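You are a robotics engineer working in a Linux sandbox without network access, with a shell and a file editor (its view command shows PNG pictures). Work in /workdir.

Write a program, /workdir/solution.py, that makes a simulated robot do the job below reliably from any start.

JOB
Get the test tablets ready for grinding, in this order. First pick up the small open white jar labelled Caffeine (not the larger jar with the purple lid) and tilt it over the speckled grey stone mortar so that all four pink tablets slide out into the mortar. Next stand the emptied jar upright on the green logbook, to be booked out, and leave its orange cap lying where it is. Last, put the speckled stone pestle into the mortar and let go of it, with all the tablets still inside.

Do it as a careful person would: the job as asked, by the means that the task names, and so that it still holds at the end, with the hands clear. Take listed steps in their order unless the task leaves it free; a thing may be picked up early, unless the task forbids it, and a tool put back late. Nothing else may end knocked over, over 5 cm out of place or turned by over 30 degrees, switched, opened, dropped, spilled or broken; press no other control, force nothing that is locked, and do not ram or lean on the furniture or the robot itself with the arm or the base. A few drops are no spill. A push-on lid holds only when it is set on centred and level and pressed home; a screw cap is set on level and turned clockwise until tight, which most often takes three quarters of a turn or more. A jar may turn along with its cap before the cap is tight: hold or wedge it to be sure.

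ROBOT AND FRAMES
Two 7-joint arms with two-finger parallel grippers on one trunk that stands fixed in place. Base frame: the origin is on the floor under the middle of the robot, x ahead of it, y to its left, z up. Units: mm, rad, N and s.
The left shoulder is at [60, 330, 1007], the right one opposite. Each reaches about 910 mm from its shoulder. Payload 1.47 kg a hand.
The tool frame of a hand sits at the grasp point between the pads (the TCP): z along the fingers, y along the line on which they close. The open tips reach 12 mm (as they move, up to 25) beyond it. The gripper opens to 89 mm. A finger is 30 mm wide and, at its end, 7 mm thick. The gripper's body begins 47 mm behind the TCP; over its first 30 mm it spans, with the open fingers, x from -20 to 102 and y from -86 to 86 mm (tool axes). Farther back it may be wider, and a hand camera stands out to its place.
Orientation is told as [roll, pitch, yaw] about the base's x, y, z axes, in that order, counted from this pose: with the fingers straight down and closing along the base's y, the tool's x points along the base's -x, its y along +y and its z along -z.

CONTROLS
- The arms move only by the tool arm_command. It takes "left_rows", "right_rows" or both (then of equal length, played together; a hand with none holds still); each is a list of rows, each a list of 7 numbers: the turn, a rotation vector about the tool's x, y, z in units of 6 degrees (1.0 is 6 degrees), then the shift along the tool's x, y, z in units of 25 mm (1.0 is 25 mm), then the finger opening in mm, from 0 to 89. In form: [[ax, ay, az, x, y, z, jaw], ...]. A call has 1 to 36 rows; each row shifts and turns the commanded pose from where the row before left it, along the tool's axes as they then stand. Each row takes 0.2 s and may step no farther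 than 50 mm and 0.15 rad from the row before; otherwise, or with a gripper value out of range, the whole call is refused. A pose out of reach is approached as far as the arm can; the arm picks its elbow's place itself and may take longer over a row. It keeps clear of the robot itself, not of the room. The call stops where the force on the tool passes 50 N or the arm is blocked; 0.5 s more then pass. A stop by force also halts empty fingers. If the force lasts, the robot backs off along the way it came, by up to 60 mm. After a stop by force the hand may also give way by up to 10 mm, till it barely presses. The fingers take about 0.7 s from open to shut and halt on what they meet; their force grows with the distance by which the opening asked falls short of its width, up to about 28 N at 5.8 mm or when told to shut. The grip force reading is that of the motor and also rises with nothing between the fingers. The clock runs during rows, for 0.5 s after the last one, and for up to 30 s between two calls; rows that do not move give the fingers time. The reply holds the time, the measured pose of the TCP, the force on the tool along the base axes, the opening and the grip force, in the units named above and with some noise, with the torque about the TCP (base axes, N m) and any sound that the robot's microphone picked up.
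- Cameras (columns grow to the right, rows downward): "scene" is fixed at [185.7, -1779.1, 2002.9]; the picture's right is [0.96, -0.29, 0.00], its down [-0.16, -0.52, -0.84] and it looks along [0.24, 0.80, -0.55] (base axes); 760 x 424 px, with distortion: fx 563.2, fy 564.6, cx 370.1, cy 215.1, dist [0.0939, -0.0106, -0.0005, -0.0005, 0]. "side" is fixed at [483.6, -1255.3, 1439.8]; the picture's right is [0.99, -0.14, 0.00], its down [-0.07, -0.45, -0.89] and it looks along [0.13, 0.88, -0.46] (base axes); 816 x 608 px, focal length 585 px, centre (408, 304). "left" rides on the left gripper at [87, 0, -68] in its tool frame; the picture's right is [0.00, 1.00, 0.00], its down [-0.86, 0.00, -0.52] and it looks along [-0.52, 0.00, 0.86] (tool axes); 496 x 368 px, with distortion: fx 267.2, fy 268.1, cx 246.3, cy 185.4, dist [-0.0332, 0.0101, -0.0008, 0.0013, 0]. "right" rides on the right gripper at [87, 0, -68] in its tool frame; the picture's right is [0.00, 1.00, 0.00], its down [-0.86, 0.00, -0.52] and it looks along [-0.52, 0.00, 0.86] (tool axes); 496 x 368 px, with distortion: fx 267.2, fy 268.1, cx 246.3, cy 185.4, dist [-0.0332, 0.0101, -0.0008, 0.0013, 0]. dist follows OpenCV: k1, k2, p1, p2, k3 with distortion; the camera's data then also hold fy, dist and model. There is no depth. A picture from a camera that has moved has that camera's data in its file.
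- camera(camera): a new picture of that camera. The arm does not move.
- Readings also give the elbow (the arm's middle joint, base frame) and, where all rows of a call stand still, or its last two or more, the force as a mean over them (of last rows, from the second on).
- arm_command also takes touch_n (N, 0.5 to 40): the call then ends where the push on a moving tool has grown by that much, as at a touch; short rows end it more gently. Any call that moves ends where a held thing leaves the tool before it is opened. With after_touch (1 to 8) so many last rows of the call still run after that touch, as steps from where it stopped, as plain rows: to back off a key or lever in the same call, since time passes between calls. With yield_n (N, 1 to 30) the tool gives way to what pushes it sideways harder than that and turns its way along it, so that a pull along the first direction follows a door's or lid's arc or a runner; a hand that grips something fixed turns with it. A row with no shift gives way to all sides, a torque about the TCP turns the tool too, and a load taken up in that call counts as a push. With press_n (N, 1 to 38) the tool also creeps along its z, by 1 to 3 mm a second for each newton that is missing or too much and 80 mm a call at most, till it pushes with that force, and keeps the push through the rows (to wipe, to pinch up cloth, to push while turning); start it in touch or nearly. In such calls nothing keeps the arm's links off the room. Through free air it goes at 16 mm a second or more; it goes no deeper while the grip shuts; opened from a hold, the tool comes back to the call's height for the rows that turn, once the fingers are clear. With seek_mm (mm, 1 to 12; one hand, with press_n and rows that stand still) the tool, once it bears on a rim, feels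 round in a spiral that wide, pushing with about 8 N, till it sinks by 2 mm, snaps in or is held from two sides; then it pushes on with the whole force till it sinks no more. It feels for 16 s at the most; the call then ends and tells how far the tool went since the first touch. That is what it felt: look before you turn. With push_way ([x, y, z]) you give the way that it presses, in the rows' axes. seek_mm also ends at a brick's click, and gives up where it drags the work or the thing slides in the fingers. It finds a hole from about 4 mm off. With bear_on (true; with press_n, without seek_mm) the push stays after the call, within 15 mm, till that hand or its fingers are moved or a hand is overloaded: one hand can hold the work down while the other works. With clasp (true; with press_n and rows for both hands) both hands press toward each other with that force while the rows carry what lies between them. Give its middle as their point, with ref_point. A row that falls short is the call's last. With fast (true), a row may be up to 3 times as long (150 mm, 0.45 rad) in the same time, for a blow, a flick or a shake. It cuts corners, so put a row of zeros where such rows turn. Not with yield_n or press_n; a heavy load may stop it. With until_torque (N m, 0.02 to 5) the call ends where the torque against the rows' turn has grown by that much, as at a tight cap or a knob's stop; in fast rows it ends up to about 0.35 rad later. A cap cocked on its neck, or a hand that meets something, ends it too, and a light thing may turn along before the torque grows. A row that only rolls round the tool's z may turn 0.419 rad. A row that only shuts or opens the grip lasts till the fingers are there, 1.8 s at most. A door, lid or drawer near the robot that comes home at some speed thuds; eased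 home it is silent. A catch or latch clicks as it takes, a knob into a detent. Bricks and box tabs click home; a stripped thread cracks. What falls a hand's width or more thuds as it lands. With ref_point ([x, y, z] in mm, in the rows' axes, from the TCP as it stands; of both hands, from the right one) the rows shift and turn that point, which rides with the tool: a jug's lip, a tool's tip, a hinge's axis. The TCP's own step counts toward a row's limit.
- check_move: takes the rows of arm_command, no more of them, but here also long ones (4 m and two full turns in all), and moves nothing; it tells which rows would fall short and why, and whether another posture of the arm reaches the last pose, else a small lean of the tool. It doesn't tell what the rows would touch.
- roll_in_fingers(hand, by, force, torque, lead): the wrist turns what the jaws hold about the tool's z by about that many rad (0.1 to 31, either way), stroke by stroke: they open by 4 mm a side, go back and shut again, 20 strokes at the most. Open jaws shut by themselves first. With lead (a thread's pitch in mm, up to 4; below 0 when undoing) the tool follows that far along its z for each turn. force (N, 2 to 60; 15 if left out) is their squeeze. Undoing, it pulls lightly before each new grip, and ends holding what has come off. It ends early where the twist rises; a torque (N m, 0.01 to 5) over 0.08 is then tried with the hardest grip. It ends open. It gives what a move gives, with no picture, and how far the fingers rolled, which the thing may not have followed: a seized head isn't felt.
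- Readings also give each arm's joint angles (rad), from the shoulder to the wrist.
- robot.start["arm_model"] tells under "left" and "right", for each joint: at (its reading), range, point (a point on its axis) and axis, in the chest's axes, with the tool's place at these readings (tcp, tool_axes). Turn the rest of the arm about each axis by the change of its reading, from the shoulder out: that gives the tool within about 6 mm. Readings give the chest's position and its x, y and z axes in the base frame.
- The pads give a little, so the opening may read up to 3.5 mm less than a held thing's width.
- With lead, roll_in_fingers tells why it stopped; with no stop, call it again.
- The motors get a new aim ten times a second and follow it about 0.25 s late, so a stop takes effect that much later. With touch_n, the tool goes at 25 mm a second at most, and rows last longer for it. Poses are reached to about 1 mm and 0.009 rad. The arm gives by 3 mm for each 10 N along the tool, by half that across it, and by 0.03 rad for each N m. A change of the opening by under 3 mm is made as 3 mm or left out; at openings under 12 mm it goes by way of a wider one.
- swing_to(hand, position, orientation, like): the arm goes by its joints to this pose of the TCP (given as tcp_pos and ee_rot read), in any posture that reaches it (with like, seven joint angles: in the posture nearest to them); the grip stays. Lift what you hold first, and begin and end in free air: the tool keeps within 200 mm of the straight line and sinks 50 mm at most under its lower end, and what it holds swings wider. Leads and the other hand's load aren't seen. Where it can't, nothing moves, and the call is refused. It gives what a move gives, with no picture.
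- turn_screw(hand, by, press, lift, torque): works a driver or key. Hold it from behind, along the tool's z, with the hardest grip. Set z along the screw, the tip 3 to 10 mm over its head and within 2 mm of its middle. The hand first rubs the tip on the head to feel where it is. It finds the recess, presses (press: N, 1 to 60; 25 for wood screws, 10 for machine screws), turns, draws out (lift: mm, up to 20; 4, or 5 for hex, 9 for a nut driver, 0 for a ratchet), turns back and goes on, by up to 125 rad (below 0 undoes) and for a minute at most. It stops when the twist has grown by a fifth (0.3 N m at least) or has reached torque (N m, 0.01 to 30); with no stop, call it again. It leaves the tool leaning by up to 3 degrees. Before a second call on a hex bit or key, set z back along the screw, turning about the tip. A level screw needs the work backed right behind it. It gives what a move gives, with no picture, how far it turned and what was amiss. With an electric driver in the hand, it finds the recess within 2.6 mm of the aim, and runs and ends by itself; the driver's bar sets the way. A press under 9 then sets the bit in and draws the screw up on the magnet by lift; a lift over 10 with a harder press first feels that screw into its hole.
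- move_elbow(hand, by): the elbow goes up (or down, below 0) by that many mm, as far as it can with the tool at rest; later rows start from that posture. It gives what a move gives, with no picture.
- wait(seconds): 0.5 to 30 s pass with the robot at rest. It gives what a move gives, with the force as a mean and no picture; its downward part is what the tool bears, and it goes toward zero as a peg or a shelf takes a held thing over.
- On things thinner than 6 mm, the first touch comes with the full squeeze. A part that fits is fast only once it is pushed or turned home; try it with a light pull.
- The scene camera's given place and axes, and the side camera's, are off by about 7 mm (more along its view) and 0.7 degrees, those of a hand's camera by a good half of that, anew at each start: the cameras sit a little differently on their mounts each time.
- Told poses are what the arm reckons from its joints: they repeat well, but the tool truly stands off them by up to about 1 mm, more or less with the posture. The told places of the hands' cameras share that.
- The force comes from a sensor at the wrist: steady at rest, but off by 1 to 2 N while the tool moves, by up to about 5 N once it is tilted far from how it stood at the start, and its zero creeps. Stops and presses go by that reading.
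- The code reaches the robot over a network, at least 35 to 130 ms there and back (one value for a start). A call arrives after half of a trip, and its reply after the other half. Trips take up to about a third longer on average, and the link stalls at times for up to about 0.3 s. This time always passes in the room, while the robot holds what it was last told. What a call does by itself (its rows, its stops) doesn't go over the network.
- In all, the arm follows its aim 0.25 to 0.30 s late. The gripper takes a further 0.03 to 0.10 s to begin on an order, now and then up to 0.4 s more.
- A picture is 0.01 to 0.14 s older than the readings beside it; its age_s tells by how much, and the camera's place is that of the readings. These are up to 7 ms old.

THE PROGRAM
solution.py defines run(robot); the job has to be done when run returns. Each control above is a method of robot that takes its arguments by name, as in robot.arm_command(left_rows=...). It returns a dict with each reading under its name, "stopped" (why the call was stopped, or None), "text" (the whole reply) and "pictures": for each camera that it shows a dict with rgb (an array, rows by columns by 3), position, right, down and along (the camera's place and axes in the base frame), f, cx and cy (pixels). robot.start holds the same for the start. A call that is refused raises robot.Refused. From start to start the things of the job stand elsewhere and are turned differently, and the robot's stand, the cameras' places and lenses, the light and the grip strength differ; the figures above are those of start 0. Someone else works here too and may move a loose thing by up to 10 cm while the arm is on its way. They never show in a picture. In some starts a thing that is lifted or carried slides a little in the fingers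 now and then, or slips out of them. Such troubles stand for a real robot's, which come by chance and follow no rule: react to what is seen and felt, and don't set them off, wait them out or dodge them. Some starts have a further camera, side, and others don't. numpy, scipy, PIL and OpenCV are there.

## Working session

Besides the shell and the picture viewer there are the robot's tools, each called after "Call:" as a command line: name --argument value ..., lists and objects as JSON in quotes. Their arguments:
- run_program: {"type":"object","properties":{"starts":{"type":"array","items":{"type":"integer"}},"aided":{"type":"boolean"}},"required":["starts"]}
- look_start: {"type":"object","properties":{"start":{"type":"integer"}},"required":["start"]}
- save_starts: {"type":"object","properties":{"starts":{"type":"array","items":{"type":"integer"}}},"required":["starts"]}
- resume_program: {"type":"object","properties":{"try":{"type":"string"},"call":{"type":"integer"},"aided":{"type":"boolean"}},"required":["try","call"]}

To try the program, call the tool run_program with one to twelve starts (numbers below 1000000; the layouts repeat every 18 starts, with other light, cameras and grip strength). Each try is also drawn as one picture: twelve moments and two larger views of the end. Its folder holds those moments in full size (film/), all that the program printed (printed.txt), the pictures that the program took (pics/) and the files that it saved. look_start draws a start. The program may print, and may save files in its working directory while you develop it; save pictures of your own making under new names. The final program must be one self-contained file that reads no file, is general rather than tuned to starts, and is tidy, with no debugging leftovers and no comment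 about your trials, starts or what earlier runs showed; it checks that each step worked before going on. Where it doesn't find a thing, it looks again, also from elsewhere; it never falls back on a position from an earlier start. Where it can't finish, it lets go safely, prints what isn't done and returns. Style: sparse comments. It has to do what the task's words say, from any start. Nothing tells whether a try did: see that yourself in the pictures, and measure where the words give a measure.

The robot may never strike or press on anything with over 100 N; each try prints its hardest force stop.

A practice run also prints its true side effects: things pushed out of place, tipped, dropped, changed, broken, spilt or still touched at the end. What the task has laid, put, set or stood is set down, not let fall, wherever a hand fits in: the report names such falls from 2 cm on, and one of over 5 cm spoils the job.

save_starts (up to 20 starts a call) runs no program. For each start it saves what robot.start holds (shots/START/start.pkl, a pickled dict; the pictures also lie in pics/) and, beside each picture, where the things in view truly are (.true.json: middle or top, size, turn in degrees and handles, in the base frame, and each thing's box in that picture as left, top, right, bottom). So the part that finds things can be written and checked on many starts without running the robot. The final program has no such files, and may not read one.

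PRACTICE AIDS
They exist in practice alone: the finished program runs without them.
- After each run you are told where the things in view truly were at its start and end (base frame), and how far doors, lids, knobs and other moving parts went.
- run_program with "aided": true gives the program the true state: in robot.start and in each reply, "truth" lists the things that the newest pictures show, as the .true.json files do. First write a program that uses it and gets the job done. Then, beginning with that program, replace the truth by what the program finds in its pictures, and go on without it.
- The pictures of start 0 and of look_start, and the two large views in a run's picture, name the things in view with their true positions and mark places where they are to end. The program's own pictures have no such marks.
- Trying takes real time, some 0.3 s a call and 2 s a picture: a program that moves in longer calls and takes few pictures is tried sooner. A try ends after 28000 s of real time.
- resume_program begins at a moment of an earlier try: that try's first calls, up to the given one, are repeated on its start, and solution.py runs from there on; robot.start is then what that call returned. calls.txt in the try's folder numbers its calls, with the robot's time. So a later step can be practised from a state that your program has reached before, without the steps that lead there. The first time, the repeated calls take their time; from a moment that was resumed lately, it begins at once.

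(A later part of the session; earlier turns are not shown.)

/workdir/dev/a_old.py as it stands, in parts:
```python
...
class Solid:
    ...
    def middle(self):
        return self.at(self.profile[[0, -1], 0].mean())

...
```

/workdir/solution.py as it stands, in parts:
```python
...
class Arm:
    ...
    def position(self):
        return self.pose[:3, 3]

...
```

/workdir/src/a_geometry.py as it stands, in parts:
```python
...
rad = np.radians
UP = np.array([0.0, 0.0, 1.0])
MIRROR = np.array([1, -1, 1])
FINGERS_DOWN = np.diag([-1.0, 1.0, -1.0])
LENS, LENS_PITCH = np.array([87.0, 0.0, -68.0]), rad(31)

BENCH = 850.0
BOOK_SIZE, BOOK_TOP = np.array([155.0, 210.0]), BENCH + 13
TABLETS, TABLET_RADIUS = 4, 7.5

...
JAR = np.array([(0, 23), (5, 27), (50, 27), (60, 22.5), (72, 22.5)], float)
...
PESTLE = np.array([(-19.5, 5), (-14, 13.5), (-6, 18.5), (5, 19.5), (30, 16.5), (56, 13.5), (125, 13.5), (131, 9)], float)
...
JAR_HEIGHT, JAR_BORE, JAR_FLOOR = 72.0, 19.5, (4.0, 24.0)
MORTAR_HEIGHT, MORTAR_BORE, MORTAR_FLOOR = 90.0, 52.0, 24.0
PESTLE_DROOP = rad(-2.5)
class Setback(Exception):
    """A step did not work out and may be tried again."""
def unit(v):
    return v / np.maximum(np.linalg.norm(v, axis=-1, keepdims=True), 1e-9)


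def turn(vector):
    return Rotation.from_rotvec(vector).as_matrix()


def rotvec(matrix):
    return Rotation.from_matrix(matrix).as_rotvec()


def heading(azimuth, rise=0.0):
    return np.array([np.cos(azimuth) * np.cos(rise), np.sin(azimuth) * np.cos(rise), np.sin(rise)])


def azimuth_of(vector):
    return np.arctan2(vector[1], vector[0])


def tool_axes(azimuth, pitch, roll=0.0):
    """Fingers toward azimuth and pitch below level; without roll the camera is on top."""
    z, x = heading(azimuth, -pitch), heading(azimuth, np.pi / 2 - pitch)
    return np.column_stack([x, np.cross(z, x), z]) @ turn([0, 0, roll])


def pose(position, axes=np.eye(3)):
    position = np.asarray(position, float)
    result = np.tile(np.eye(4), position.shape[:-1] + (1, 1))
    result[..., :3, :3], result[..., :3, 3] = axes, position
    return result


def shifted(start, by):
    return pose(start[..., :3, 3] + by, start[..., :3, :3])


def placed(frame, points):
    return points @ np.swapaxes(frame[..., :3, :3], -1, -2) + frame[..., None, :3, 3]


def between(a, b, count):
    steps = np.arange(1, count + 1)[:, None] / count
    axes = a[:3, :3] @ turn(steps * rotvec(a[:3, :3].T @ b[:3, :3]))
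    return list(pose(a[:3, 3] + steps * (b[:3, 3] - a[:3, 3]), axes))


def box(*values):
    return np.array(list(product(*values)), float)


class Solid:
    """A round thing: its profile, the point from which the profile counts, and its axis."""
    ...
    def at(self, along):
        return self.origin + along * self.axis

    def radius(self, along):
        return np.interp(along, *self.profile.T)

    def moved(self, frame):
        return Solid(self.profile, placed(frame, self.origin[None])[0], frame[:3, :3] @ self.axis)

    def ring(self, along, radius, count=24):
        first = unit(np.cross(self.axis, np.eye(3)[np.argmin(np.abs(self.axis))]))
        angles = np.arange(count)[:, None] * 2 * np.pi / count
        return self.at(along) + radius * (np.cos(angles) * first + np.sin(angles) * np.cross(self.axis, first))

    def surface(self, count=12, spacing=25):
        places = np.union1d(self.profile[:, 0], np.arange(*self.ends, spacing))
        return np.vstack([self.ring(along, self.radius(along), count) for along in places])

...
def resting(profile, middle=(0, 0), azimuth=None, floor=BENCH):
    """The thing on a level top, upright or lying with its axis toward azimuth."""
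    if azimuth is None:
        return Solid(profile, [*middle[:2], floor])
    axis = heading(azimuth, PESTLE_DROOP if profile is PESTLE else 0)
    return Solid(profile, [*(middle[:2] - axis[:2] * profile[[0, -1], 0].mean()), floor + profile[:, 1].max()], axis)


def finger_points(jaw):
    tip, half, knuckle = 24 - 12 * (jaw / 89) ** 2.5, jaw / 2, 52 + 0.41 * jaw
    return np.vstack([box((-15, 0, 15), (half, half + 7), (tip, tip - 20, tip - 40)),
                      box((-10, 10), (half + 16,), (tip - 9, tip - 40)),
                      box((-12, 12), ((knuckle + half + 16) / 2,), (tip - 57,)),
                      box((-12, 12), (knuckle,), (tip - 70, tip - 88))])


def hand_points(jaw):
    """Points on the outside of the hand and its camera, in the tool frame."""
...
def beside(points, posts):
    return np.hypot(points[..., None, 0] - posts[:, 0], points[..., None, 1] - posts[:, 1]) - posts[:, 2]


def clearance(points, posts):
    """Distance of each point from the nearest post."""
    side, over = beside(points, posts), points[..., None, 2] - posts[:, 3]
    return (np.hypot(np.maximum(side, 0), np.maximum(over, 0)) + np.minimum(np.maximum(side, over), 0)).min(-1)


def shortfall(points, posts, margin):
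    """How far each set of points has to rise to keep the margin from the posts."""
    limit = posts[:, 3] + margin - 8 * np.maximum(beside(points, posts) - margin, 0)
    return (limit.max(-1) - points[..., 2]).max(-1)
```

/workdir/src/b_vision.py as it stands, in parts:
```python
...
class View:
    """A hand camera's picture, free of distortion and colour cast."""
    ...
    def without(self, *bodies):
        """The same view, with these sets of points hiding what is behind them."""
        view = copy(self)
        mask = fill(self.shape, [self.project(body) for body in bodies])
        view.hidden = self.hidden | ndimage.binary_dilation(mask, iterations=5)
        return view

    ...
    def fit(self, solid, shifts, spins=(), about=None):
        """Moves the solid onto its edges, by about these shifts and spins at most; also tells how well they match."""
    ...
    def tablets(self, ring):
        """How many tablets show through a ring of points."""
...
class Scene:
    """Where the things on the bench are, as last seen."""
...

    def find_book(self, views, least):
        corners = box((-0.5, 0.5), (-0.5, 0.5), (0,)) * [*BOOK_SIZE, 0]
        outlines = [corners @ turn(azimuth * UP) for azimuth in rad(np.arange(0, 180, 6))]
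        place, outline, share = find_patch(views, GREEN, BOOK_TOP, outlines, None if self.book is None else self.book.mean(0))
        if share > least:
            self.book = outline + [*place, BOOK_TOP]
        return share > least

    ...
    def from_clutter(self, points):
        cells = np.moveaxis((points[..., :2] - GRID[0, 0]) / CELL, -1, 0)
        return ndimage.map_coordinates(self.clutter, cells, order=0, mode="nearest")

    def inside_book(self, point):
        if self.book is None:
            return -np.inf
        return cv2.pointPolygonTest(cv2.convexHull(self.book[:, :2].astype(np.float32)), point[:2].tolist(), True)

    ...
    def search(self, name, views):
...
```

View /workdir/v/clutter.png

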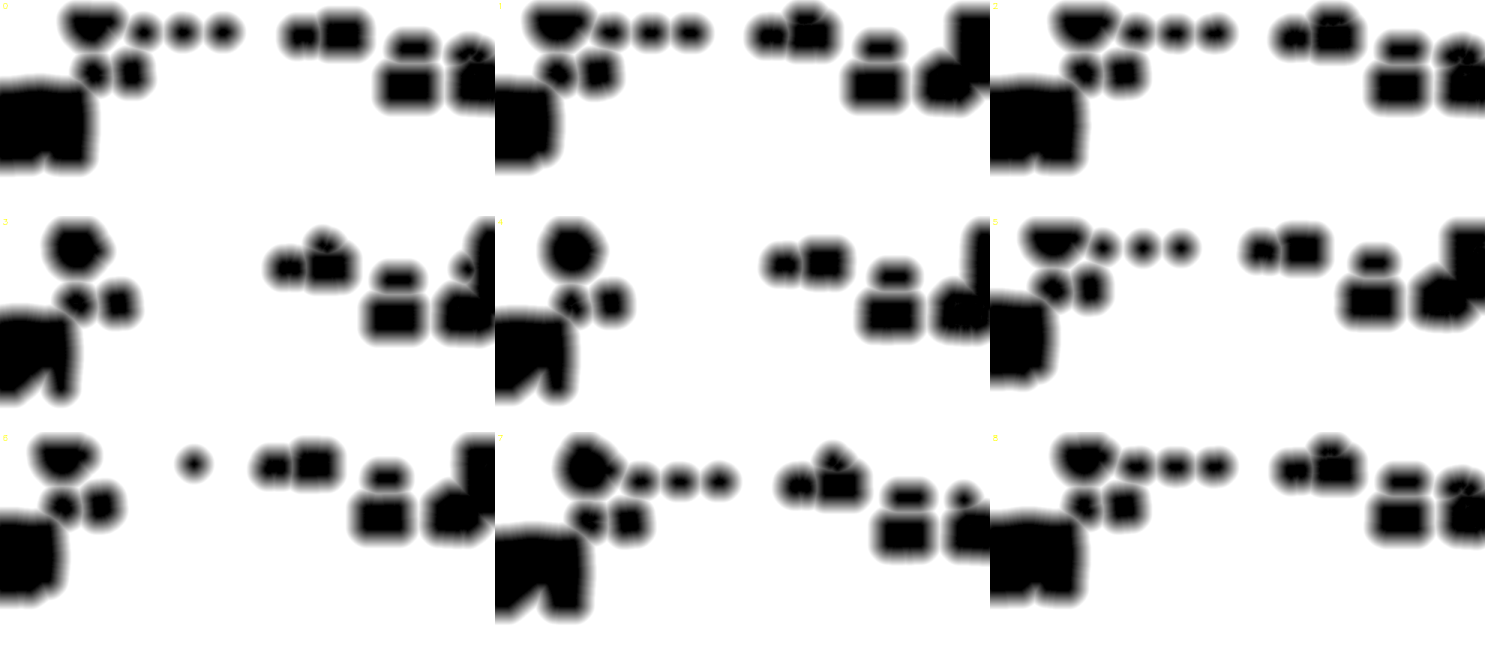

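```bash
cd /workdir; cat > src/c_arm.py <<'EOF'
class Arm:
    """One arm: its kinematics, its moves and what it holds."""

    def __init__(self, robot, hand):
        self.robot, self.hand = robot, hand
        model = robot.start["arm_model"][hand]
        chest = pose(robot.start["chest position"], np.array(robot.start["chest axes"]).T)
        self.zero = np.array(model["at"])
        self.low, self.high = np.array(model["range"]).T
        self.points = placed(chest, np.array(model["point"]))
        self.axes = unit(np.array(model["axis"]) @ chest[:3, :3].T)
        self.tool = chest @ pose(model["tcp"], turn(rotvec(np.array(model["tool_axes"]).T)))
        self.jaw, self.load, self.load_gap, self.lens_error = 89.0, None, 0.0, np.zeros(3)
        self.read(robot.start)

    def read(self, reply):
        axes = Rotation.from_euler("xyz", reply[f"{self.hand}_ee_rot"]).as_matrix() @ FINGERS_DOWN
        self.pose = pose(reply[f"{self.hand}_tcp_pos"], axes)
        self.position, self.facing = self.pose[:3, 3], azimuth_of(axes[:, 2])
        self.joints = np.array(reply[f"{self.hand}_joint angles"])
        self.gap = reply[f"{self.hand}_finger_gap"]
        if self.load and self.gap < self.load_gap - 14:
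            self.load = None
            raise Setback("the load slipped out of the fingers")
        return reply.get("stopped")

    def bearing(self, point):
        return azimuth_of(point - self.points[0])

    def held(self):
        return self.load.moved(self.pose)

    def body(self):
        return np.vstack([hand_points(self.gap), self.load.surface()])

    def forward(self, joints):
        """Tool poses, joint points and joint axes for a batch of postures."""
        frame = pose(np.zeros((len(joints), 3)))
        points, axes = [], []
        for point, axis, angle in zip(self.points, self.axes, (joints - self.zero).T):
            points.append(frame[:, :3, :3] @ point + frame[:, :3, 3])
            axes.append(frame[:, :3, :3] @ axis)
            turned = turn(np.outer(angle, axis))
            frame = frame @ pose(point - turned @ point, turned)
        return frame @ self.tool, np.stack(points, 1), np.stack(axes, 1)

    def solve(self, goals, joints, rounds):
        for _ in range(rounds):
            tool, points, axes = self.forward(joints)
            miss = np.hstack([(goals - tool)[:, :3, 3] / 300, rotvec(goals[:, :3, :3] @ tool[:, :3, :3].swapaxes(1, 2))])
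            effect = np.concatenate([np.cross(axes, tool[:, None, :3, 3] - points) / 300, axes], 2)
            step = (effect @ np.linalg.solve(effect.swapaxes(1, 2) @ effect + 3e-4 * np.eye(6), miss[..., None]))[..., 0]
            step /= np.maximum(1, np.abs(step).max(1, keepdims=True) / 0.3)
            joints = np.clip(joints + step, self.low, self.high)
        return joints, np.linalg.norm(miss, axis=1)

    def postures(self, goals, swivel=0.0):
        """An elbow-up posture for each goal, with the elbow leaning to one side by swivel."""
        seeds = np.tile([0, 0.4, 0, 1.7, 0, 0.6, 0.0], (len(goals), 1))
        seeds[:, 0] = [self.bearing(goal[:3, 3] - 200 * goal[:3, 2]) for goal in goals]
        seeds[:, 0] = seeds[:, 0] * np.sign(self.axes[0, 2]) + swivel
        seeds[:, 2] = -swivel
        for _ in range(2):
            twist = rotvec(self.forward(seeds)[0][:, :3, :3].swapaxes(1, 2) @ goals[:, :3, :3])[:, 2]
            seeds[:, 6] += twist * np.sign(self.axes[6] @ self.tool[:3, 2])
        seeds[:, 6] = np.clip(seeds[:, 6], -2.9, 2.9)
        return self.solve(goals, seeds, 30)[0]

    def rate(self, paths, joints, posts, body):
        """Cost of following each path from its posture: joint travel, joint limits and lack of room."""
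        travel, miss = np.zeros((2, len(paths)))
        slack, room = np.full((2, len(paths)), np.inf)
        for goals in paths.swapaxes(0, 1):
            before = joints
            joints, error = self.solve(goals, joints, 5)
            travel, miss = travel + np.abs(joints - before).max(1), np.maximum(miss, error)
            slack = np.min([slack, (joints - self.low).min(1), (self.high - joints).min(1), joints[:, 3] - 0.45], axis=0)
            _, points, axes = self.forward(joints)
            wrist, forearm = points[:, 4], unit(points[:, 4] - points[:, 3])
            links = np.stack([points[:, 3], wrist, wrist - 150 * forearm, wrist + 65 * axes[:, 5], wrist - 65 * axes[:, 5],
                              goals[:, :3, 3] - 190 * goals[:, :3, 2], goals[:, :3, 3] - 260 * goals[:, :3, 2]], 1)
            hand = placed(goals, body)
            room = np.min([room, clearance(hand, posts).min(1), 5 * (hand[..., 2].min(1) - BENCH),
                           clearance(links, posts).min(1) - 48, links[..., 2].min(1) - BENCH - 48], axis=0)
        cost = travel + 20 * np.maximum(0.2 - slack, 0) + 0.03 * np.maximum(22 - room, 0) ** 2
        return np.where((miss < 0.01) & (room > 3), cost, np.inf)

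    def choose(self, paths, costs, posts, body):
        """The cheapest of the paths that the arm can follow from where it is."""
        costs = costs + self.rate(np.array(paths), np.tile(self.joints, (len(paths), 1)), posts, body)
        for index in np.argsort(costs)[:10]:
            if np.isfinite(costs[index]) and self.reaches(paths[index]):
                return list(paths[index])
        raise Setback(f"the {self.hand} arm has no clear way")

    def rows(self, path, stride, swivel):
        rows, now = [], self.pose
        for goal in path:
            step = np.linalg.inv(now) @ goal
            count = max(np.linalg.norm(step[:3, 3]) / stride, np.linalg.norm(rotvec(step[:3, :3])) / swivel, 1)
            for stop in between(now, goal, int(np.ceil(count))):
                step, now = np.linalg.inv(now) @ stop, stop
                rows.append([*(rotvec(step[:3, :3]) / rad(6)).tolist(), *(step[:3, 3] / 25).tolist(), self.jaw])
        return rows

    def reaches(self, path):
        rows = self.rows(path[::-1][::len(path) // 37 + 1][::-1], 4000, 4)
        try:
            return "fall short" not in self.robot.check_move(**{f"{self.hand}_rows": rows})["text"]
        except self.robot.Refused:
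            return False

    def follow(self, path, stride=35.0, swivel=0.145, leeway=8.0, **feel):
        """Moves along the poses; tells whether a touch, if asked to feel for one, ended the move."""
        rows = self.rows(path, stride, swivel)
        for first in range(0, len(rows), 36):
            stopped = self.read(self.robot.arm_command(**{f"{self.hand}_rows": rows[first:first + 36]}, **feel))
            if stopped and feel and "as much as was asked" in stopped:
                return True
            if stopped:
                raise Setback(f"the {self.hand} arm was {stopped.split(';')[0]}")
        if np.linalg.norm(self.position - path[-1][:3, 3]) > leeway:
            raise Setback(f"the {self.hand} arm fell short")
        return False

    def swing(self, goal, like=None):
        like = self.postures(goal[None])[0] if like is None else like
        if np.abs(like - self.joints).max() < 0.1 and np.allclose(goal[:3, 3], self.position, atol=5):
            return True
        angles = Rotation.from_matrix(goal[:3, :3] @ FINGERS_DOWN).as_euler("xyz")
        try:
            return not self.read(self.robot.swing_to(hand=self.hand, position=goal[:3, 3].tolist(),
                                                     orientation=angles.tolist(), like=like.tolist()))
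        except self.robot.Refused:
            return False

    def rise(self):
        """Takes the empty hand back and up, clear of everything on the bench."""
        if self.position[2] < CRUISE - 30:
            near, above = way_in(self.pose)[:0:-1]
            self.follow([near, above, shifted(above, max(CRUISE - above[2, 3], 0) * UP)], leeway=np.inf)

    def set_jaw(self, opening):
        self.jaw, self.load = float(opening), None
        self.read(self.robot.arm_command(**{f"{self.hand}_rows": [[0, 0, 0, 0, 0, 0, self.jaw]]}))

    def grip(self, thing, width):
        self.set_jaw(0)
        if abs(self.gap + 1.5 - width) > 6:
            raise Setback(f"the fingers closed to {self.gap} mm on a thing of {width:.0f} mm")
        local = thing.moved(np.linalg.inv(self.pose))
        self.load, self.load_gap = Solid(thing.profile, local.origin * [1, 0, 1], local.axis * [1, 0, 1]), self.gap


EOF
python3 - <<'EOF'
s=open('/workdir/src/c_arm.py').read()
s=s.replace('''            near, above = way_in(self.pose)[:0:-1]
            self.follow([near, above, shifted(above, max(CRUISE - above[2, 3], 0) * UP)], leeway=np.inf)''','''            self.follow(way_in(self.pose)[-2::-1], leeway=np.inf)''')
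s='''def way_in(grasp):
    """The poses that lead to a grasp: high up, above it, near it and at it."""
    near = shifted(grasp, 23 * UP - 50 * grasp[:3, 2])
    above = shifted(near, 100 * UP - 20 * grasp[:3, 2])
    return [shifted(above, max(CRUISE - above[2, 3], 0) * UP - 20 * grasp[:3, 2]), above, near, grasp]


'''+s
open('/workdir/src/c_arm.py','w').write(s)
s=open('/workdir/src/a_geometry.py').read()
s=s.replace("BENCH = 850.0\n","BENCH = 850.0\nCRUISE = BENCH + 250\n")
open('/workdir/src/a_geometry.py','w').write(s)
EOF
cat > src/d_job.py <<'EOF'
def viewpoint(x, y):
    axes = tool_axes(0, rad(47))
    return pose([x, y, BENCH + 440] - axes @ LENS, axes)


def grasp_on(thing, along, pitch, spin, floor):
    """Tool pose across a thing, with the camera toward the end of its axis and the hand clear of the floor."""
    if thing.upright:
        across = heading(spin)
    else:
        across = turn(spin * thing.axis) @ unit(thing.axis[2] * thing.axis - UP)
    x, z = np.sin(pitch) * across + np.cos(pitch) * thing.axis, np.cos(pitch) * across - np.sin(pitch) * thing.axis
    grasp = pose(thing.at(along), np.column_stack([x, np.cross(z, x), z]))
    lowest = placed(grasp, finger_points(2 * thing.radius(along)) * [[[1, 1, 1]], [MIRROR]])[..., 2].min()
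    return shifted(grasp, max(floor + 3 - lowest, 0) * z / z[2])


def lip(jar):
    """The point of the mouth over which things slide out."""
    down = jar.axis[2] * jar.axis - UP
    return jar.at(JAR_HEIGHT) + JAR_BORE * (down if jar.axis[2] > 0 else unit(down))


def envelope(heights):
    """A smooth course that is nowhere under the given heights."""
    return ndimage.uniform_filter1d(ndimage.maximum_filter1d(heights, 3), 3, mode="nearest")


class Job:
    # Place of the grip along the thing, and the opening of the fingers round it.
    GRIPS = {"jar": (36.0, 74.0), "pestle": (62.0, 52.0)}

    def __init__(self, robot):
        self.robot, self.scene = robot, None
        self.left, self.right = Arm(robot, "left"), Arm(robot, "right")

    def picture(self, arm):
        return View(self.robot.camera(camera=arm.hand)["pictures"][arm.hand])

    def look(self, arm, check_grip=False):
        """A new view past the fingers and their load."""
        view = self.picture(arm)
        if check_grip:
            self.measure_grip(arm, view)
        bodies = [placed(arm.pose, finger_points(arm.gap) * side) for side in (1, MIRROR)]
        if arm.load:
            bodies.append(arm.held().surface() - arm.pose[:3, :3] @ arm.lens_error)
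        return view.without(*bodies)

    def measure_grip(self, arm, view):
        """Finds how far the load has slid and turned between the fingers."""
        view, (x, y, z) = copy(view), arm.pose[:3, :3].T
        view.eye = view.eye + arm.pose[:3, :3] @ arm.lens_error
        found = arm.held()
        for _ in range(2):
            if found.profile is JAR:
                found, match = view.fit(found, [16 * x, 3 * y, 16 * z], [rad(16) * y], JAR_HEIGHT)
            else:
                found, match = view.fit(found, [16 * found.axis, 3 * y, 2 * z], [rad(16) * y], -arm.load.origin @ arm.load.axis)
            if match > 0.55:
                break
        if match > 0.4:
            arm.load = found.moved(np.linalg.inv(arm.pose))

    def park(self, arm):
        arm.rise()
        arm.swing(viewpoint(450, 450 if arm is self.left else -450))

    def survey(self, *needed):
        """Looks over the bench, from other places too if a needed thing does not show."""
        for arm in (self.left, self.right):
            arm.rise()
            arm.set_jaw(89)
        for x, aside in ((580, 0), (700, 100), (520, -100)):
            views = []
            for arm, y in ((self.right, -300), (self.left, 400), (self.left, 170), (self.right, -560), (self.right, -40)):
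                if y == -560:
                    self.park(self.left)
                arm.swing(viewpoint(x, y + aside))
                views.append(self.look(arm))
            self.scene = Scene(views)
            missing = [name for name in needed if name not in self.scene]
            if not missing:
                return
        raise Setback(f"the {missing[0]} is nowhere to be seen")

    def line_up(self, arm, name):
        """Brings the open hand above a thing; gives the pitch and spin of the best grasp that it can reach."""
        thing, (along, jaw) = self.scene.things[name], self.GRIPS[name]
        hand, posts, floor = hand_points(jaw), self.scene.posts(name), self.scene.floor(thing.middle)
        usual, pitches = (26, (26, 31, 37, 45, 55, 65)) if name == "jar" else (5, (-20, -10, 0, 10, 20, 30))
        ahead, spins = (arm.bearing(thing.origin), range(-80, 81, 5)) if thing.upright else (0, range(-16, 17, 8))
        options = []
        for pitch, spin in product(pitches, spins):
            choice = rad(pitch), ahead + rad(spin)
            way = way_in(grasp_on(thing, along, *choice, floor))
            path = np.array(way[:2] + between(*way[1:3], 3) + between(*way[2:], 4) + between(way[3], shifted(way[3], 100 * UP), 3))
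            points = placed(path[4:], hand)
            room, clutter = clearance(points, posts).min(), self.scene.from_clutter(points[points[..., 2] < BENCH + 90]).min()
            cost = abs(pitch - usual) / (5 if name == "jar" else 12) + abs(spin) / (40 if thing.upright else 4)
            cost += 0.15 * max(20 - clutter, 0)
            if room > 3:
                options.append((cost + 0.03 * max(22 - room, 0) ** 2, cost, choice, path))
        options = sorted(options, key=lambda option: option[0])[:60]
        if options:
            _, costs, choices, paths = zip(*options * 3)
            paths, swivels = np.array(paths), np.repeat([0, -0.9, 0.9], len(options))
            postures = arm.postures(paths[:, 0], swivels)
            costs = costs + np.abs(swivels) + arm.rate(paths, postures, posts, hand)
            for index in np.argsort(costs)[:8]:
                if np.isfinite(costs[index]) and arm.swing(paths[index, 0], postures[index]) and arm.reaches(paths[index]):
                    arm.follow(paths[index, 1:2])
                    return choices[index]
        raise Setback(f"the {arm.hand} hand cannot get at the {name}")

    def drift(self, arm, name, least=None):
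        """Looks at a thing again; tells how far it is from where it was, mostly across its axis."""
        before, view = self.scene.things[name], self.look(arm)
        if not self.scene.track(name, view, least):
            self.scene.search(name, [view])
            return np.inf
        after = self.scene.things[name]
        moves = np.array([after.at(along) - before.at(along) for along in before.ends])
        return np.linalg.norm(moves - 0.7 * np.outer(moves @ before.axis, before.axis), axis=1).max()

    def reach_round(self, arm, name):
        """Puts the open fingers round a thing and gives its pose, unless it was moved in the meantime."""
        choice = self.line_up(arm, name)
        if self.drift(arm, name) > 18:
            return None
        thing = self.scene.things[name]
        near, grasp = way_in(grasp_on(thing, self.GRIPS[name][0], *choice, self.scene.floor(thing.middle)))[2:]
        arm.follow([near])
        if self.drift(arm, name, 0.35) > 7 or arm.follow([grasp], touch_n=6) or self.drift(arm, name, 0.3) > 9:
            return None
        return thing

    def pick_up(self, arm, name):
        along, jaw = self.GRIPS[name]
        self.park(self.left if arm is self.right else self.right)
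        arm.set_jaw(jaw)
        for _ in range(5):
            if name not in self.scene:
                break
            thing = self.reach_round(arm, name)
            if thing:
                arm.grip(thing, 2 * thing.radius(along))
                del self.scene.things[name]
                seen, match = self.picture(arm).fit(arm.held(), 9 * arm.pose[:3, :3].T)
                arm.lens_error = (arm.held().origin - seen.origin) @ arm.pose[:3, :3] * (match > 0.35)
                arm.follow([shifted(arm.pose, 25 * UP)], stride=13)
                self.look(arm, check_grip=True)
                return
            arm.rise()
        raise Setback(f"the {name} was not where it had been seen")

    def carry(self, arm, spot, rise, back=0.0, depth=0.0, margin=14.0):
        """Carries the load low over the bench and away from its edge, till its axis has the given rise and its
        origin is by back short of the spot. From there the hand has to be able to sink by depth."""
        held, body, posts = arm.held(), arm.body(), self.scene.posts()
        steps = np.linspace(0, 1, 21)[:, None]
        tilt = unit(np.cross(held.axis, UP)) * (rise - np.arcsin(held.axis[2]))
        tilted = turn(steps ** 2 * tilt) @ arm.pose[:3, :3]
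        aside = unit(np.cross(spot - held.origin, UP))
        paths, costs = [], []
        for yaw, bow in product(rad(np.arange(-270, 271, 15)), (0, -50, 50, -110, 110)):
            axes = turn(steps * yaw * UP) @ tilted
            facing = azimuth_of(axes[-1, :, 2])
            askew = np.arccos(np.cos(facing - arm.bearing(spot))) * (held.profile is JAR)
            if askew > rad(100):
                continue
            track = held.origin + steps * (spot - back * heading(facing) - held.origin) + bow * np.sin(np.pi * steps) * aside
            track[:-1, 2] = 0
            path = pose(track - axes @ arm.load.origin, axes)
            points = placed(path, body)
            lift = np.maximum(shortfall(points, posts, margin), BOOK_TOP + 10 - points[..., 2].min(1)) + track[:, 2]
            track[:, 2], path[-1, 2, 3] = envelope(np.maximum(lift, track[:, 2])), path[-1, 2, 3] - track[-1, 2]
            path[:, 2, 3] += track[:, 2]
            end = shifted(path[-1], (spot[2] - track[-1, 2]) * UP)
            paths.append([*path, end, shifted(end, -depth * UP)])
            brink = np.maximum(self.scene.edge + 90 - track[:, 0], 0)
            costs.append(askew + abs(bow) / 150 + (track[:, 2].mean() - BENCH) / 30 + (brink.mean() + brink.max()) / 40
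                         + 0.1 * max(45 - self.scene.from_clutter(track).min(), 0))
        into = ["mortar"] * (held.profile is PESTLE and depth > 50)
        arm.follow(arm.choose(paths, np.array(costs), self.scene.posts(*into), hand_points(arm.gap))[:-1], stride=30)

    def let_go(self, arm, floor, leeway):
        """Lowers the load till it rests on something at about the floor's height, and takes the hand away."""
        for force in (3, 6):
            above = arm.held().surface()[:, 2].min() - floor
            touched = arm.follow([shifted(arm.pose, -(above + 15) * UP)], stride=5, touch_n=force)
            if touched and arm.held().surface()[:, 2].min() < floor + leeway:
                held = arm.held()
                arm.set_jaw(arm.gap + 17)
                arm.rise()
                return held
        raise Setback("the load did not come to rest where it should")

    def put_aside(self, arm):
        """Sets the load down on a free part of the bench."""
        held, scene = arm.held(), self.scene
        spots = box(scene.edge + np.arange(90, 220, 20), held.origin[1] + np.arange(-300, 301, 20), (BENCH,))
        room = np.min([beside(spots, scene.posts()).min(1), scene.from_clutter(spots),
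                       [60 - scene.inside_book(spot) for spot in spots]], axis=0)
        spot = spots[np.argmin(np.linalg.norm(spots - held.origin, axis=1) + 5 * np.maximum(130 - room, 0))]
        if held.profile is JAR:
            self.carry(arm, spot + 25 * UP, np.pi / 2, depth=22)
        else:
            self.carry(arm, spot + 45 * UP, PESTLE_DROOP, depth=22)
        self.let_go(arm, self.scene.floor(spot), 25)

    def find_again(self, arm, name):
        """Makes sure that a thing is in view and at rest."""
        for _ in range(3):
            if name in self.scene and self.drift(arm, name) < 12:
                return
        raise Setback(f"the {name} is not where it had been seen")

    def pouring_path(self, arm, azimuth, roll, level, tilt):
        """Rolls the jar over with its lip above the mortar's middle, then levels the hand till the jar has the tilt."""
        mortar, first = self.scene.things["mortar"], -np.arcsin(arm.pose[2, 2])
        pitches = np.arange(level, rad(-25), rad(-1))
        tilts = np.arccos([(tool_axes(azimuth, pitch, roll) @ arm.load.axis)[2] for pitch in pitches])
        last = pitches[np.argmin(np.abs(tilts - tilt))]
        axes = [tool_axes(azimuth, first + t * (level - first), t * roll) for t in np.linspace(0, 1, 19)]
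        axes += [tool_axes(azimuth, pitch, roll) for pitch in np.linspace(level, last, 9)[1:]]
        jars = [arm.load.moved(pose(np.zeros(3), turned)) for turned in axes]
        tilts = np.arccos([jar.axis[2] for jar in jars])
        # Late in the pour the camera has to pass outside the rim.
        back = np.interp(tilts, rad([128, 152]), [4, 14])[:, None] * heading(azimuth)
        path = pose(mortar.at(MORTAR_HEIGHT) - back - [lip(jar) for jar in jars], axes)
        lift = envelope(np.maximum(shortfall(placed(path, arm.body()), np.array(mortar.posts()), 11), 10))
        cost = lift[tilts > min(rad(100), tilts.max() - 0.01)].mean() / 4 + 40 * abs(tilts[-1] - tilt)
        return between(arm.pose, shifted(path[0], lift[0] * UP), 4) + list(shifted(path, lift[:, None] * UP))[1:], cost

    def pour(self, arm, tilt):
        for _ in range(3):
            self.carry(arm, self.scene.things["mortar"].at(MORTAR_HEIGHT + 22), np.pi / 2, back=105)
            self.look(arm, check_grip=True)
            self.find_again(arm, "mortar")
            mortar = self.scene.things["mortar"]
            if np.linalg.norm((arm.held().origin + 105 * heading(arm.facing) - mortar.origin)[:2]) > 25:
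                continue
            options = product(arm.bearing(mortar.origin) + rad([-30, -15, 0, 15, 30, 45]),
                              rad([-178, -168, -155, 155, 168, 178]), rad([60, 45, 30]))
            paths, costs = zip(*(self.pouring_path(arm, *option, tilt) for option in options))
            path = arm.choose(paths, np.array(costs), self.scene.posts(), arm.body())
            if self.drift(arm, "mortar") < 5:
                break
        else:
            raise Setback("the mortar does not stay in its place")
        sliding = np.argmax([arm.load.moved(stop).axis[2] < -0.1 for stop in path])
        arm.follow(path[:sliding])
        arm.follow(path[sliding:], swivel=0.06)
        arm.read(self.robot.wait(seconds=0.8))
        arm.follow(path[:2:-1])

    def inspect(self, arm):
        """Looks into the jar and the mortar; tells how many tablets show in each."""
        mortar = self.scene.things["mortar"]
        axes = tool_axes(arm.facing, -np.arcsin(arm.pose[2, 2]) + rad(32))
        lookout = pose(mortar.at(MORTAR_HEIGHT) - 72 * heading(arm.facing) - axes @ LENS * [1, 1, 0], axes)
        arm.follow([shifted(lookout, shortfall(placed(lookout, arm.body()), self.scene.posts(), 1e3 * 0 + 20) * UP)])
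        view = self.look(arm, check_grip=True)
        in_mortar = view.tablets(mortar.ring(MORTAR_HEIGHT, MORTAR_BORE + 8))
        view.hidden[:] = False
        jar = arm.held().moved(pose(-arm.pose[:3, :3] @ arm.lens_error))
        return view.tablets(jar.ring(JAR_HEIGHT, JAR_BORE + 1)), in_mortar

    def pour_tablets(self):
        arm = self.right
        self.pick_up(arm, "jar")
        for tilt in rad([152, 160, 165]):
            along, pitch = -arm.load.origin @ arm.load.axis, np.arcsin(-arm.load.axis[2])
            if not (15 < along < 54 and rad(8) < pitch < rad(43)):
                raise Setback("the jar is held too badly to pour from")
            self.pour(arm, tilt)
            in_jar, in_mortar = self.inspect(arm)
            if not in_jar:
                if in_mortar < TABLETS:
                    print(f"The jar is empty; {in_mortar} tablets can be told apart in the mortar.")
                return
        raise Setback("tablets stay in the jar")

    def stand_jar(self):
        arm, scene = self.right, self.scene
        if not arm.load:
            self.pick_up(arm, "jar")
        for _ in range(4):
            spot = scene.book.mean(0)
            self.carry(arm, spot + 14 * UP, np.pi / 2, depth=14)
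            if not scene.find_book([self.look(arm, check_grip=True)], 0.12):
                raise Setback("the logbook is not where it had been seen")
            if scene.inside_book(arm.held().origin) > 50 and arm.held().axis[2] > np.cos(rad(6)):
                break
        scene.things["jar"] = resting(JAR, self.let_go(arm, BOOK_TOP, 8).origin, floor=BOOK_TOP)
        view = self.look(arm)
        if not (scene.track("jar", view) and scene.find_book([view], 0.4) and scene.inside_book(scene.things["jar"].origin) > 27):
            raise Setback("the jar does not stand on the logbook")

    def put_pestle(self):
        arm = self.left
        self.pick_up(arm, "pestle")
        for _ in range(3):
            mortar = self.scene.things["mortar"]
            self.carry(arm, mortar.at(MORTAR_HEIGHT + 50), rad(62), back=9, depth=95, margin=25)
            view = self.look(arm, check_grip=True)
            break
        self.let_go(arm, BENCH + MORTAR_FLOOR, 28)
        self.look(arm)

    def free_hands(self):
        for arm in (self.left, self.right):
            if arm.load:
                self.put_aside(arm)
            arm.rise()


def run(robot):
    job = Job(robot)
    steps = [(job.pour_tablets, ("jar", "mortar"), "the tablets are not all in the mortar"),
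             (job.stand_jar, ("jar", "logbook"), "the jar does not stand on the logbook"),
             (job.put_pestle, ("pestle", "mortar"), "the pestle is not in the mortar")]
    fresh, setbacks = False, 0
    while steps and setbacks < 8:
        step, needed, _ = steps[0]
        try:
            if not fresh:
                job.free_hands()
                job.survey(*needed)
            fresh = True
            step()
            steps.pop(0)
        except (Setback, robot.Refused) as setback:
            print(f"Setback: {setback}.")
            fresh, setbacks = False, setbacks + 1
    job.park(job.left)
    job.park(job.right)
    print("Not done: " + "; ".join(undone for *_, undone in steps) + "." if steps else "Done.")
EOF
python3 - <<'EOF'
s=open('/workdir/src/b_vision.py').read()
s=s.replace('''    def find_book(self''','''    def __contains__(self, name):
        return self.book is not None if name == "logbook" else name in self.things

    def find_book(self''')
open('/workdir/src/b_vision.py','w').write(s)
s=open('/workdir/src/d_job.py').read()
s=s.replace('''        arm.follow([shifted(lookout, shortfall(placed(lookout, arm.body()), self.scene.posts(), 1e3 * 0 + 20) * UP)])''','''        arm.follow([shifted(lookout, (BENCH + MORTAR_HEIGHT + 20 - placed(lookout, arm.body())[:, 2].min()) * UP)])''')
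open('/workdir/src/d_job.py','w').write(s)
EOF
cat > dev/trace.py <<'EOF'


# ---- dev tracing ----
import pickle, time as _time, inspect as _inspect, traceback as _tb
np.set_printoptions(precision=2, suppress=True, linewidth=250)
_LOG = open('log.txt', 'w'); _PICS = []; _TRUTH = [[]]; _T = [0]
def log(*a): print(f'{_T[0]:6.1f}', *a, file=_LOG, flush=True)
def _where():
    return '/'.join(f.function for f in _inspect.stack(0)[::-1] if f.function in dir(Job) and not f.function.startswith('_') and f.function not in ('picture','look'))
def _fmt(x):
    if isinstance(x, Solid): return f'S({x.middle.round(0)} {x.axis.round(2)})'
    if isinstance(x, (tuple, list)) and len(x) < 5: return '(' + ' '.join(_fmt(i) for i in x) + ')'
    if isinstance(x, (float, np.floating)): return f'{x:.2f}'
    if isinstance(x, np.ndarray) and x.size < 8: return str(x)
    if isinstance(x, (str, int, bool, np.bool_, type(None))): return str(x)
    if isinstance(x, Arm): return x.hand
    return '.'
def _wrap(cls, name, extra=None):
    f = getattr(cls, name)
    def g(self, *a, **k):
        t0 = _time.process_time()
        r = f(self, *a, **k)
        log(name, *map(_fmt, a), '->', _fmt(r), extra(self, *a) if extra else '', f'[{_time.process_time()-t0:.1f}s]')
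        return r
    setattr(cls, name, g)
def _true(n):
    n = {'jar': 'tablet jar'}.get(n, n)
    return ' '.join(f"TRUE {t['centre']} {t['tilt']}" for t in _TRUTH[0] if t['name'] == n)
def _grip(job, arm, view):
    h = arm.held(); n = 'jar' if h.profile is JAR else 'pestle'
    return f"along {-arm.load.origin @ arm.load.axis:.0f} pitch {np.degrees(np.arcsin(-arm.load.axis[2])):.0f} rise {np.degrees(np.arcsin(h.axis[2])):.0f} mid {h.middle.round()} err {arm.lens_error.round()} {_true(n)}"
_wrap(Job, 'measure_grip', _grip); _wrap(Job, 'drift', lambda j, a, n, *r: (_fmt(j.scene.things.get(n)) + _true(n)))
_wrap(Job, 'line_up'); _wrap(Job, 'inspect'); _wrap(Job, 'carry'); _wrap(Job, 'let_go')
_wrap(Job, 'survey', lambda j, *a: ' '.join(f'{n} {_fmt(t)}' for n, t in j.scene.things.items()) + f' edge {j.scene.edge} book {None if j.scene.book is None else j.scene.book.mean(0)}')
_wrap(Scene, 'find_book', lambda s, *a: None if s.book is None else s.book.mean(0)); _wrap(Arm, 'reaches')
_fit = View.fit
def _fit2(self, *a, **k):
    r = _fit(self, *a, **k)
    if 'survey' not in _where(): log('   fit', f'{r[1]:.2f}')
    return r
View.fit = _fit2
_rate = Arm.rate
def _rate2(self, *a):
    r = _rate(self, *a); log('   rate', len(r), 'finite', np.isfinite(r).sum(), 'min', r.min().round(1)); return r
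Arm.rate = _rate2
class _Robot:
    def __init__(self, robot): self.r = robot; self.start = robot.start; self.Refused = robot.Refused; self.n = 0; self.last = robot.start
    def __getattr__(self, name):
        def call(**k):
            self.n += 1
            try: r = getattr(self.r, name)(**k)
            except self.r.Refused as e: log('REFUSED', name, str(e)[:200]); raise
            _T[0] = r.get('time', _T[0])
            if name == 'camera':
                h = k['camera']; _TRUTH[0] = r.get('truth', []); L = self.last
                axes = Rotation.from_euler("xyz", L[f"{h}_ee_rot"]).as_matrix() @ FINGERS_DOWN
                _PICS.append((_where(), h, pose(L[h + '_tcp_pos'], axes), L[h + '_finger_gap'], r['pictures'][h], _TRUTH[0]))
                log(f'#{self.n} pic', len(_PICS) - 1, h, _where())
            elif name != 'check_move':
                self.last = r; h = k.get('hand') or ('left' if 'left_rows' in k else 'right')
                more = [l[:110] for l in r['text'].split('\n') if not l.startswith(('left_', 'right_', 'chest', 'time', 'stopped', 'truth')) and 'joints allow' not in l]
                log(f'#{self.n}', name, h, len(k.get(h + '_rows', [])), np.round(r[h + '_tcp_pos']), np.round(r[h + '_joint angles'], 1), 'gap', r[h + '_finger_gap'], 'F', r[h + '_contact_force'], (r['stopped'] or '')[:80], *more)
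            elif 'fall short' in r['text']: log('check', r['text'][:250])
            return r
        return call
_run = run
def run(robot):
    try: _run(_Robot(robot))
    except Exception: print(_tb.format_exc()[-900:])
    finally: pickle.dump(_PICS, open('pics.pkl', 'wb'))
EOF
cat > build.sh <<'EOF'
#!/bin/sh
cd /workdir; cat src/a_geometry.py src/b_vision.py src/c_arm.py src/d_job.py > solution.py
for f in "$@"; do cat dev/$f.py >> solution.py; done
python3 -m py_compile solution.py && wc -l solution.py
EOF
chmod +x build.sh; ./build.sh trace
```

```text
1033 solution.py
```

Call:
run_program --starts '[0,16]' --aided true

```text
start 0: the program ran to its end; ended at 240 s after 124 calls; force stops 0; side effects: none; picture: runs/009_start0/film.png
truly, at the start (base frame, mm): tablet jar middle [595.0, -288.0, 886.0], turned 120.0 degrees; mortar middle [718.0, -57.0, 895.0], turned -176.0 degrees; sample logbook middle [627.0, -675.0, 856.0], turned 24.0 degrees; pestle middle [632.0, 362.0, 869.0], turned 6.0 degrees
truly, at the end (base frame, mm): tablet jar middle [630.0, -670.0, 899.0], turned 48.0 degrees; mortar middle [718.0, -57.0, 895.0], turned -176.0 degrees; tablet middle [740.0, -63.0, 877.0], turned -77.0 degrees; sample logbook middle [627.0, -675.0, 856.0], turned 24.0 degrees; pestle middle [722.0, -76.0, 933.0], turned 109.0 degrees; bench towel middle [679.0, 628.0, 851.0], its own corners [[558.0, 779.0, 852.0], [567.0, 481.0, 852.0], [790.0, 481.0, 851.0], [782.0, 779.0, 851.0]], 100% lying open
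truly, parts that move: prep bench fifth drawer slides from 0 (shut) to 380 (open) mm: 0 at the start, 0 to 0 on the way, 0 at the end; prep bench fourth drawer slides from 0 (shut) to 380 (open) mm: 0 at the start, 0 to 0 on the way, 0 at the end; prep bench sixth top drawer slides from 0 (shut) to 380 (open) mm: 0 at the start, 0 to 0 on the way, 0 at the end; prep bench sixth medium drawer slides from 0 (shut) to 380 (open) mm: 0 at the start, 0 to 0 on the way, 0 at the end; prep bench third top drawer slides from 0 (shut) to 380 (open) mm: 0 at the start, 0 to 0 on the way, 0 at the end
Setback: the pestle was not where it had been seen.
Setback: the left arm has no clear way.
Done.

start 16: the program ran to its end; ended at 181 s after 100 calls; force stops 0; side effects: none; picture: runs/009_start16/film.png
truly, at the start (base frame, mm): tablet jar middle [826.0, -95.0, 886.0], turned 138.0 degrees; mortar middle [659.0, -17.0, 895.0], turned -165.0 degrees; tablet middle [817.0, -104.0, 857.0], turned 173.0 degrees; sample logbook middle [634.0, -440.0, 856.0], turned -171.0 degrees; pestle middle [671.0, 189.0, 869.0], turned -173.0 degrees
truly, at the end (base frame, mm): tablet jar middle [631.0, -440.0, 899.0], turned 137.0 degrees; mortar middle [659.0, -17.0, 895.0], turned -165.0 degrees; tablet middle [665.0, -36.0, 877.0], turned 98.0 degrees; tablet middle [628.0, -21.0, 877.0], turned -104.0 degrees; sample logbook middle [634.0, -440.0, 856.0], turned -171.0 degrees; pestle middle [679.0, -2.0, 937.0], turned -145.0 degrees
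truly, parts that move: prep bench fifth drawer slides from 0 (shut) to 380 (open) mm: 0 at the start, 0 to 0 on the way, 0 at the end; prep bench fourth drawer slides from 0 (shut) to 380 (open) mm: 0 at the start, 0 to 0 on the way, 0 at the end; prep bench sixth top drawer slides from 0 (shut) to 380 (open) mm: 0 at the start, 0 to 0 on the way, 0 at the end
Setback: the jar is held too badly to pour from.
Done.
```

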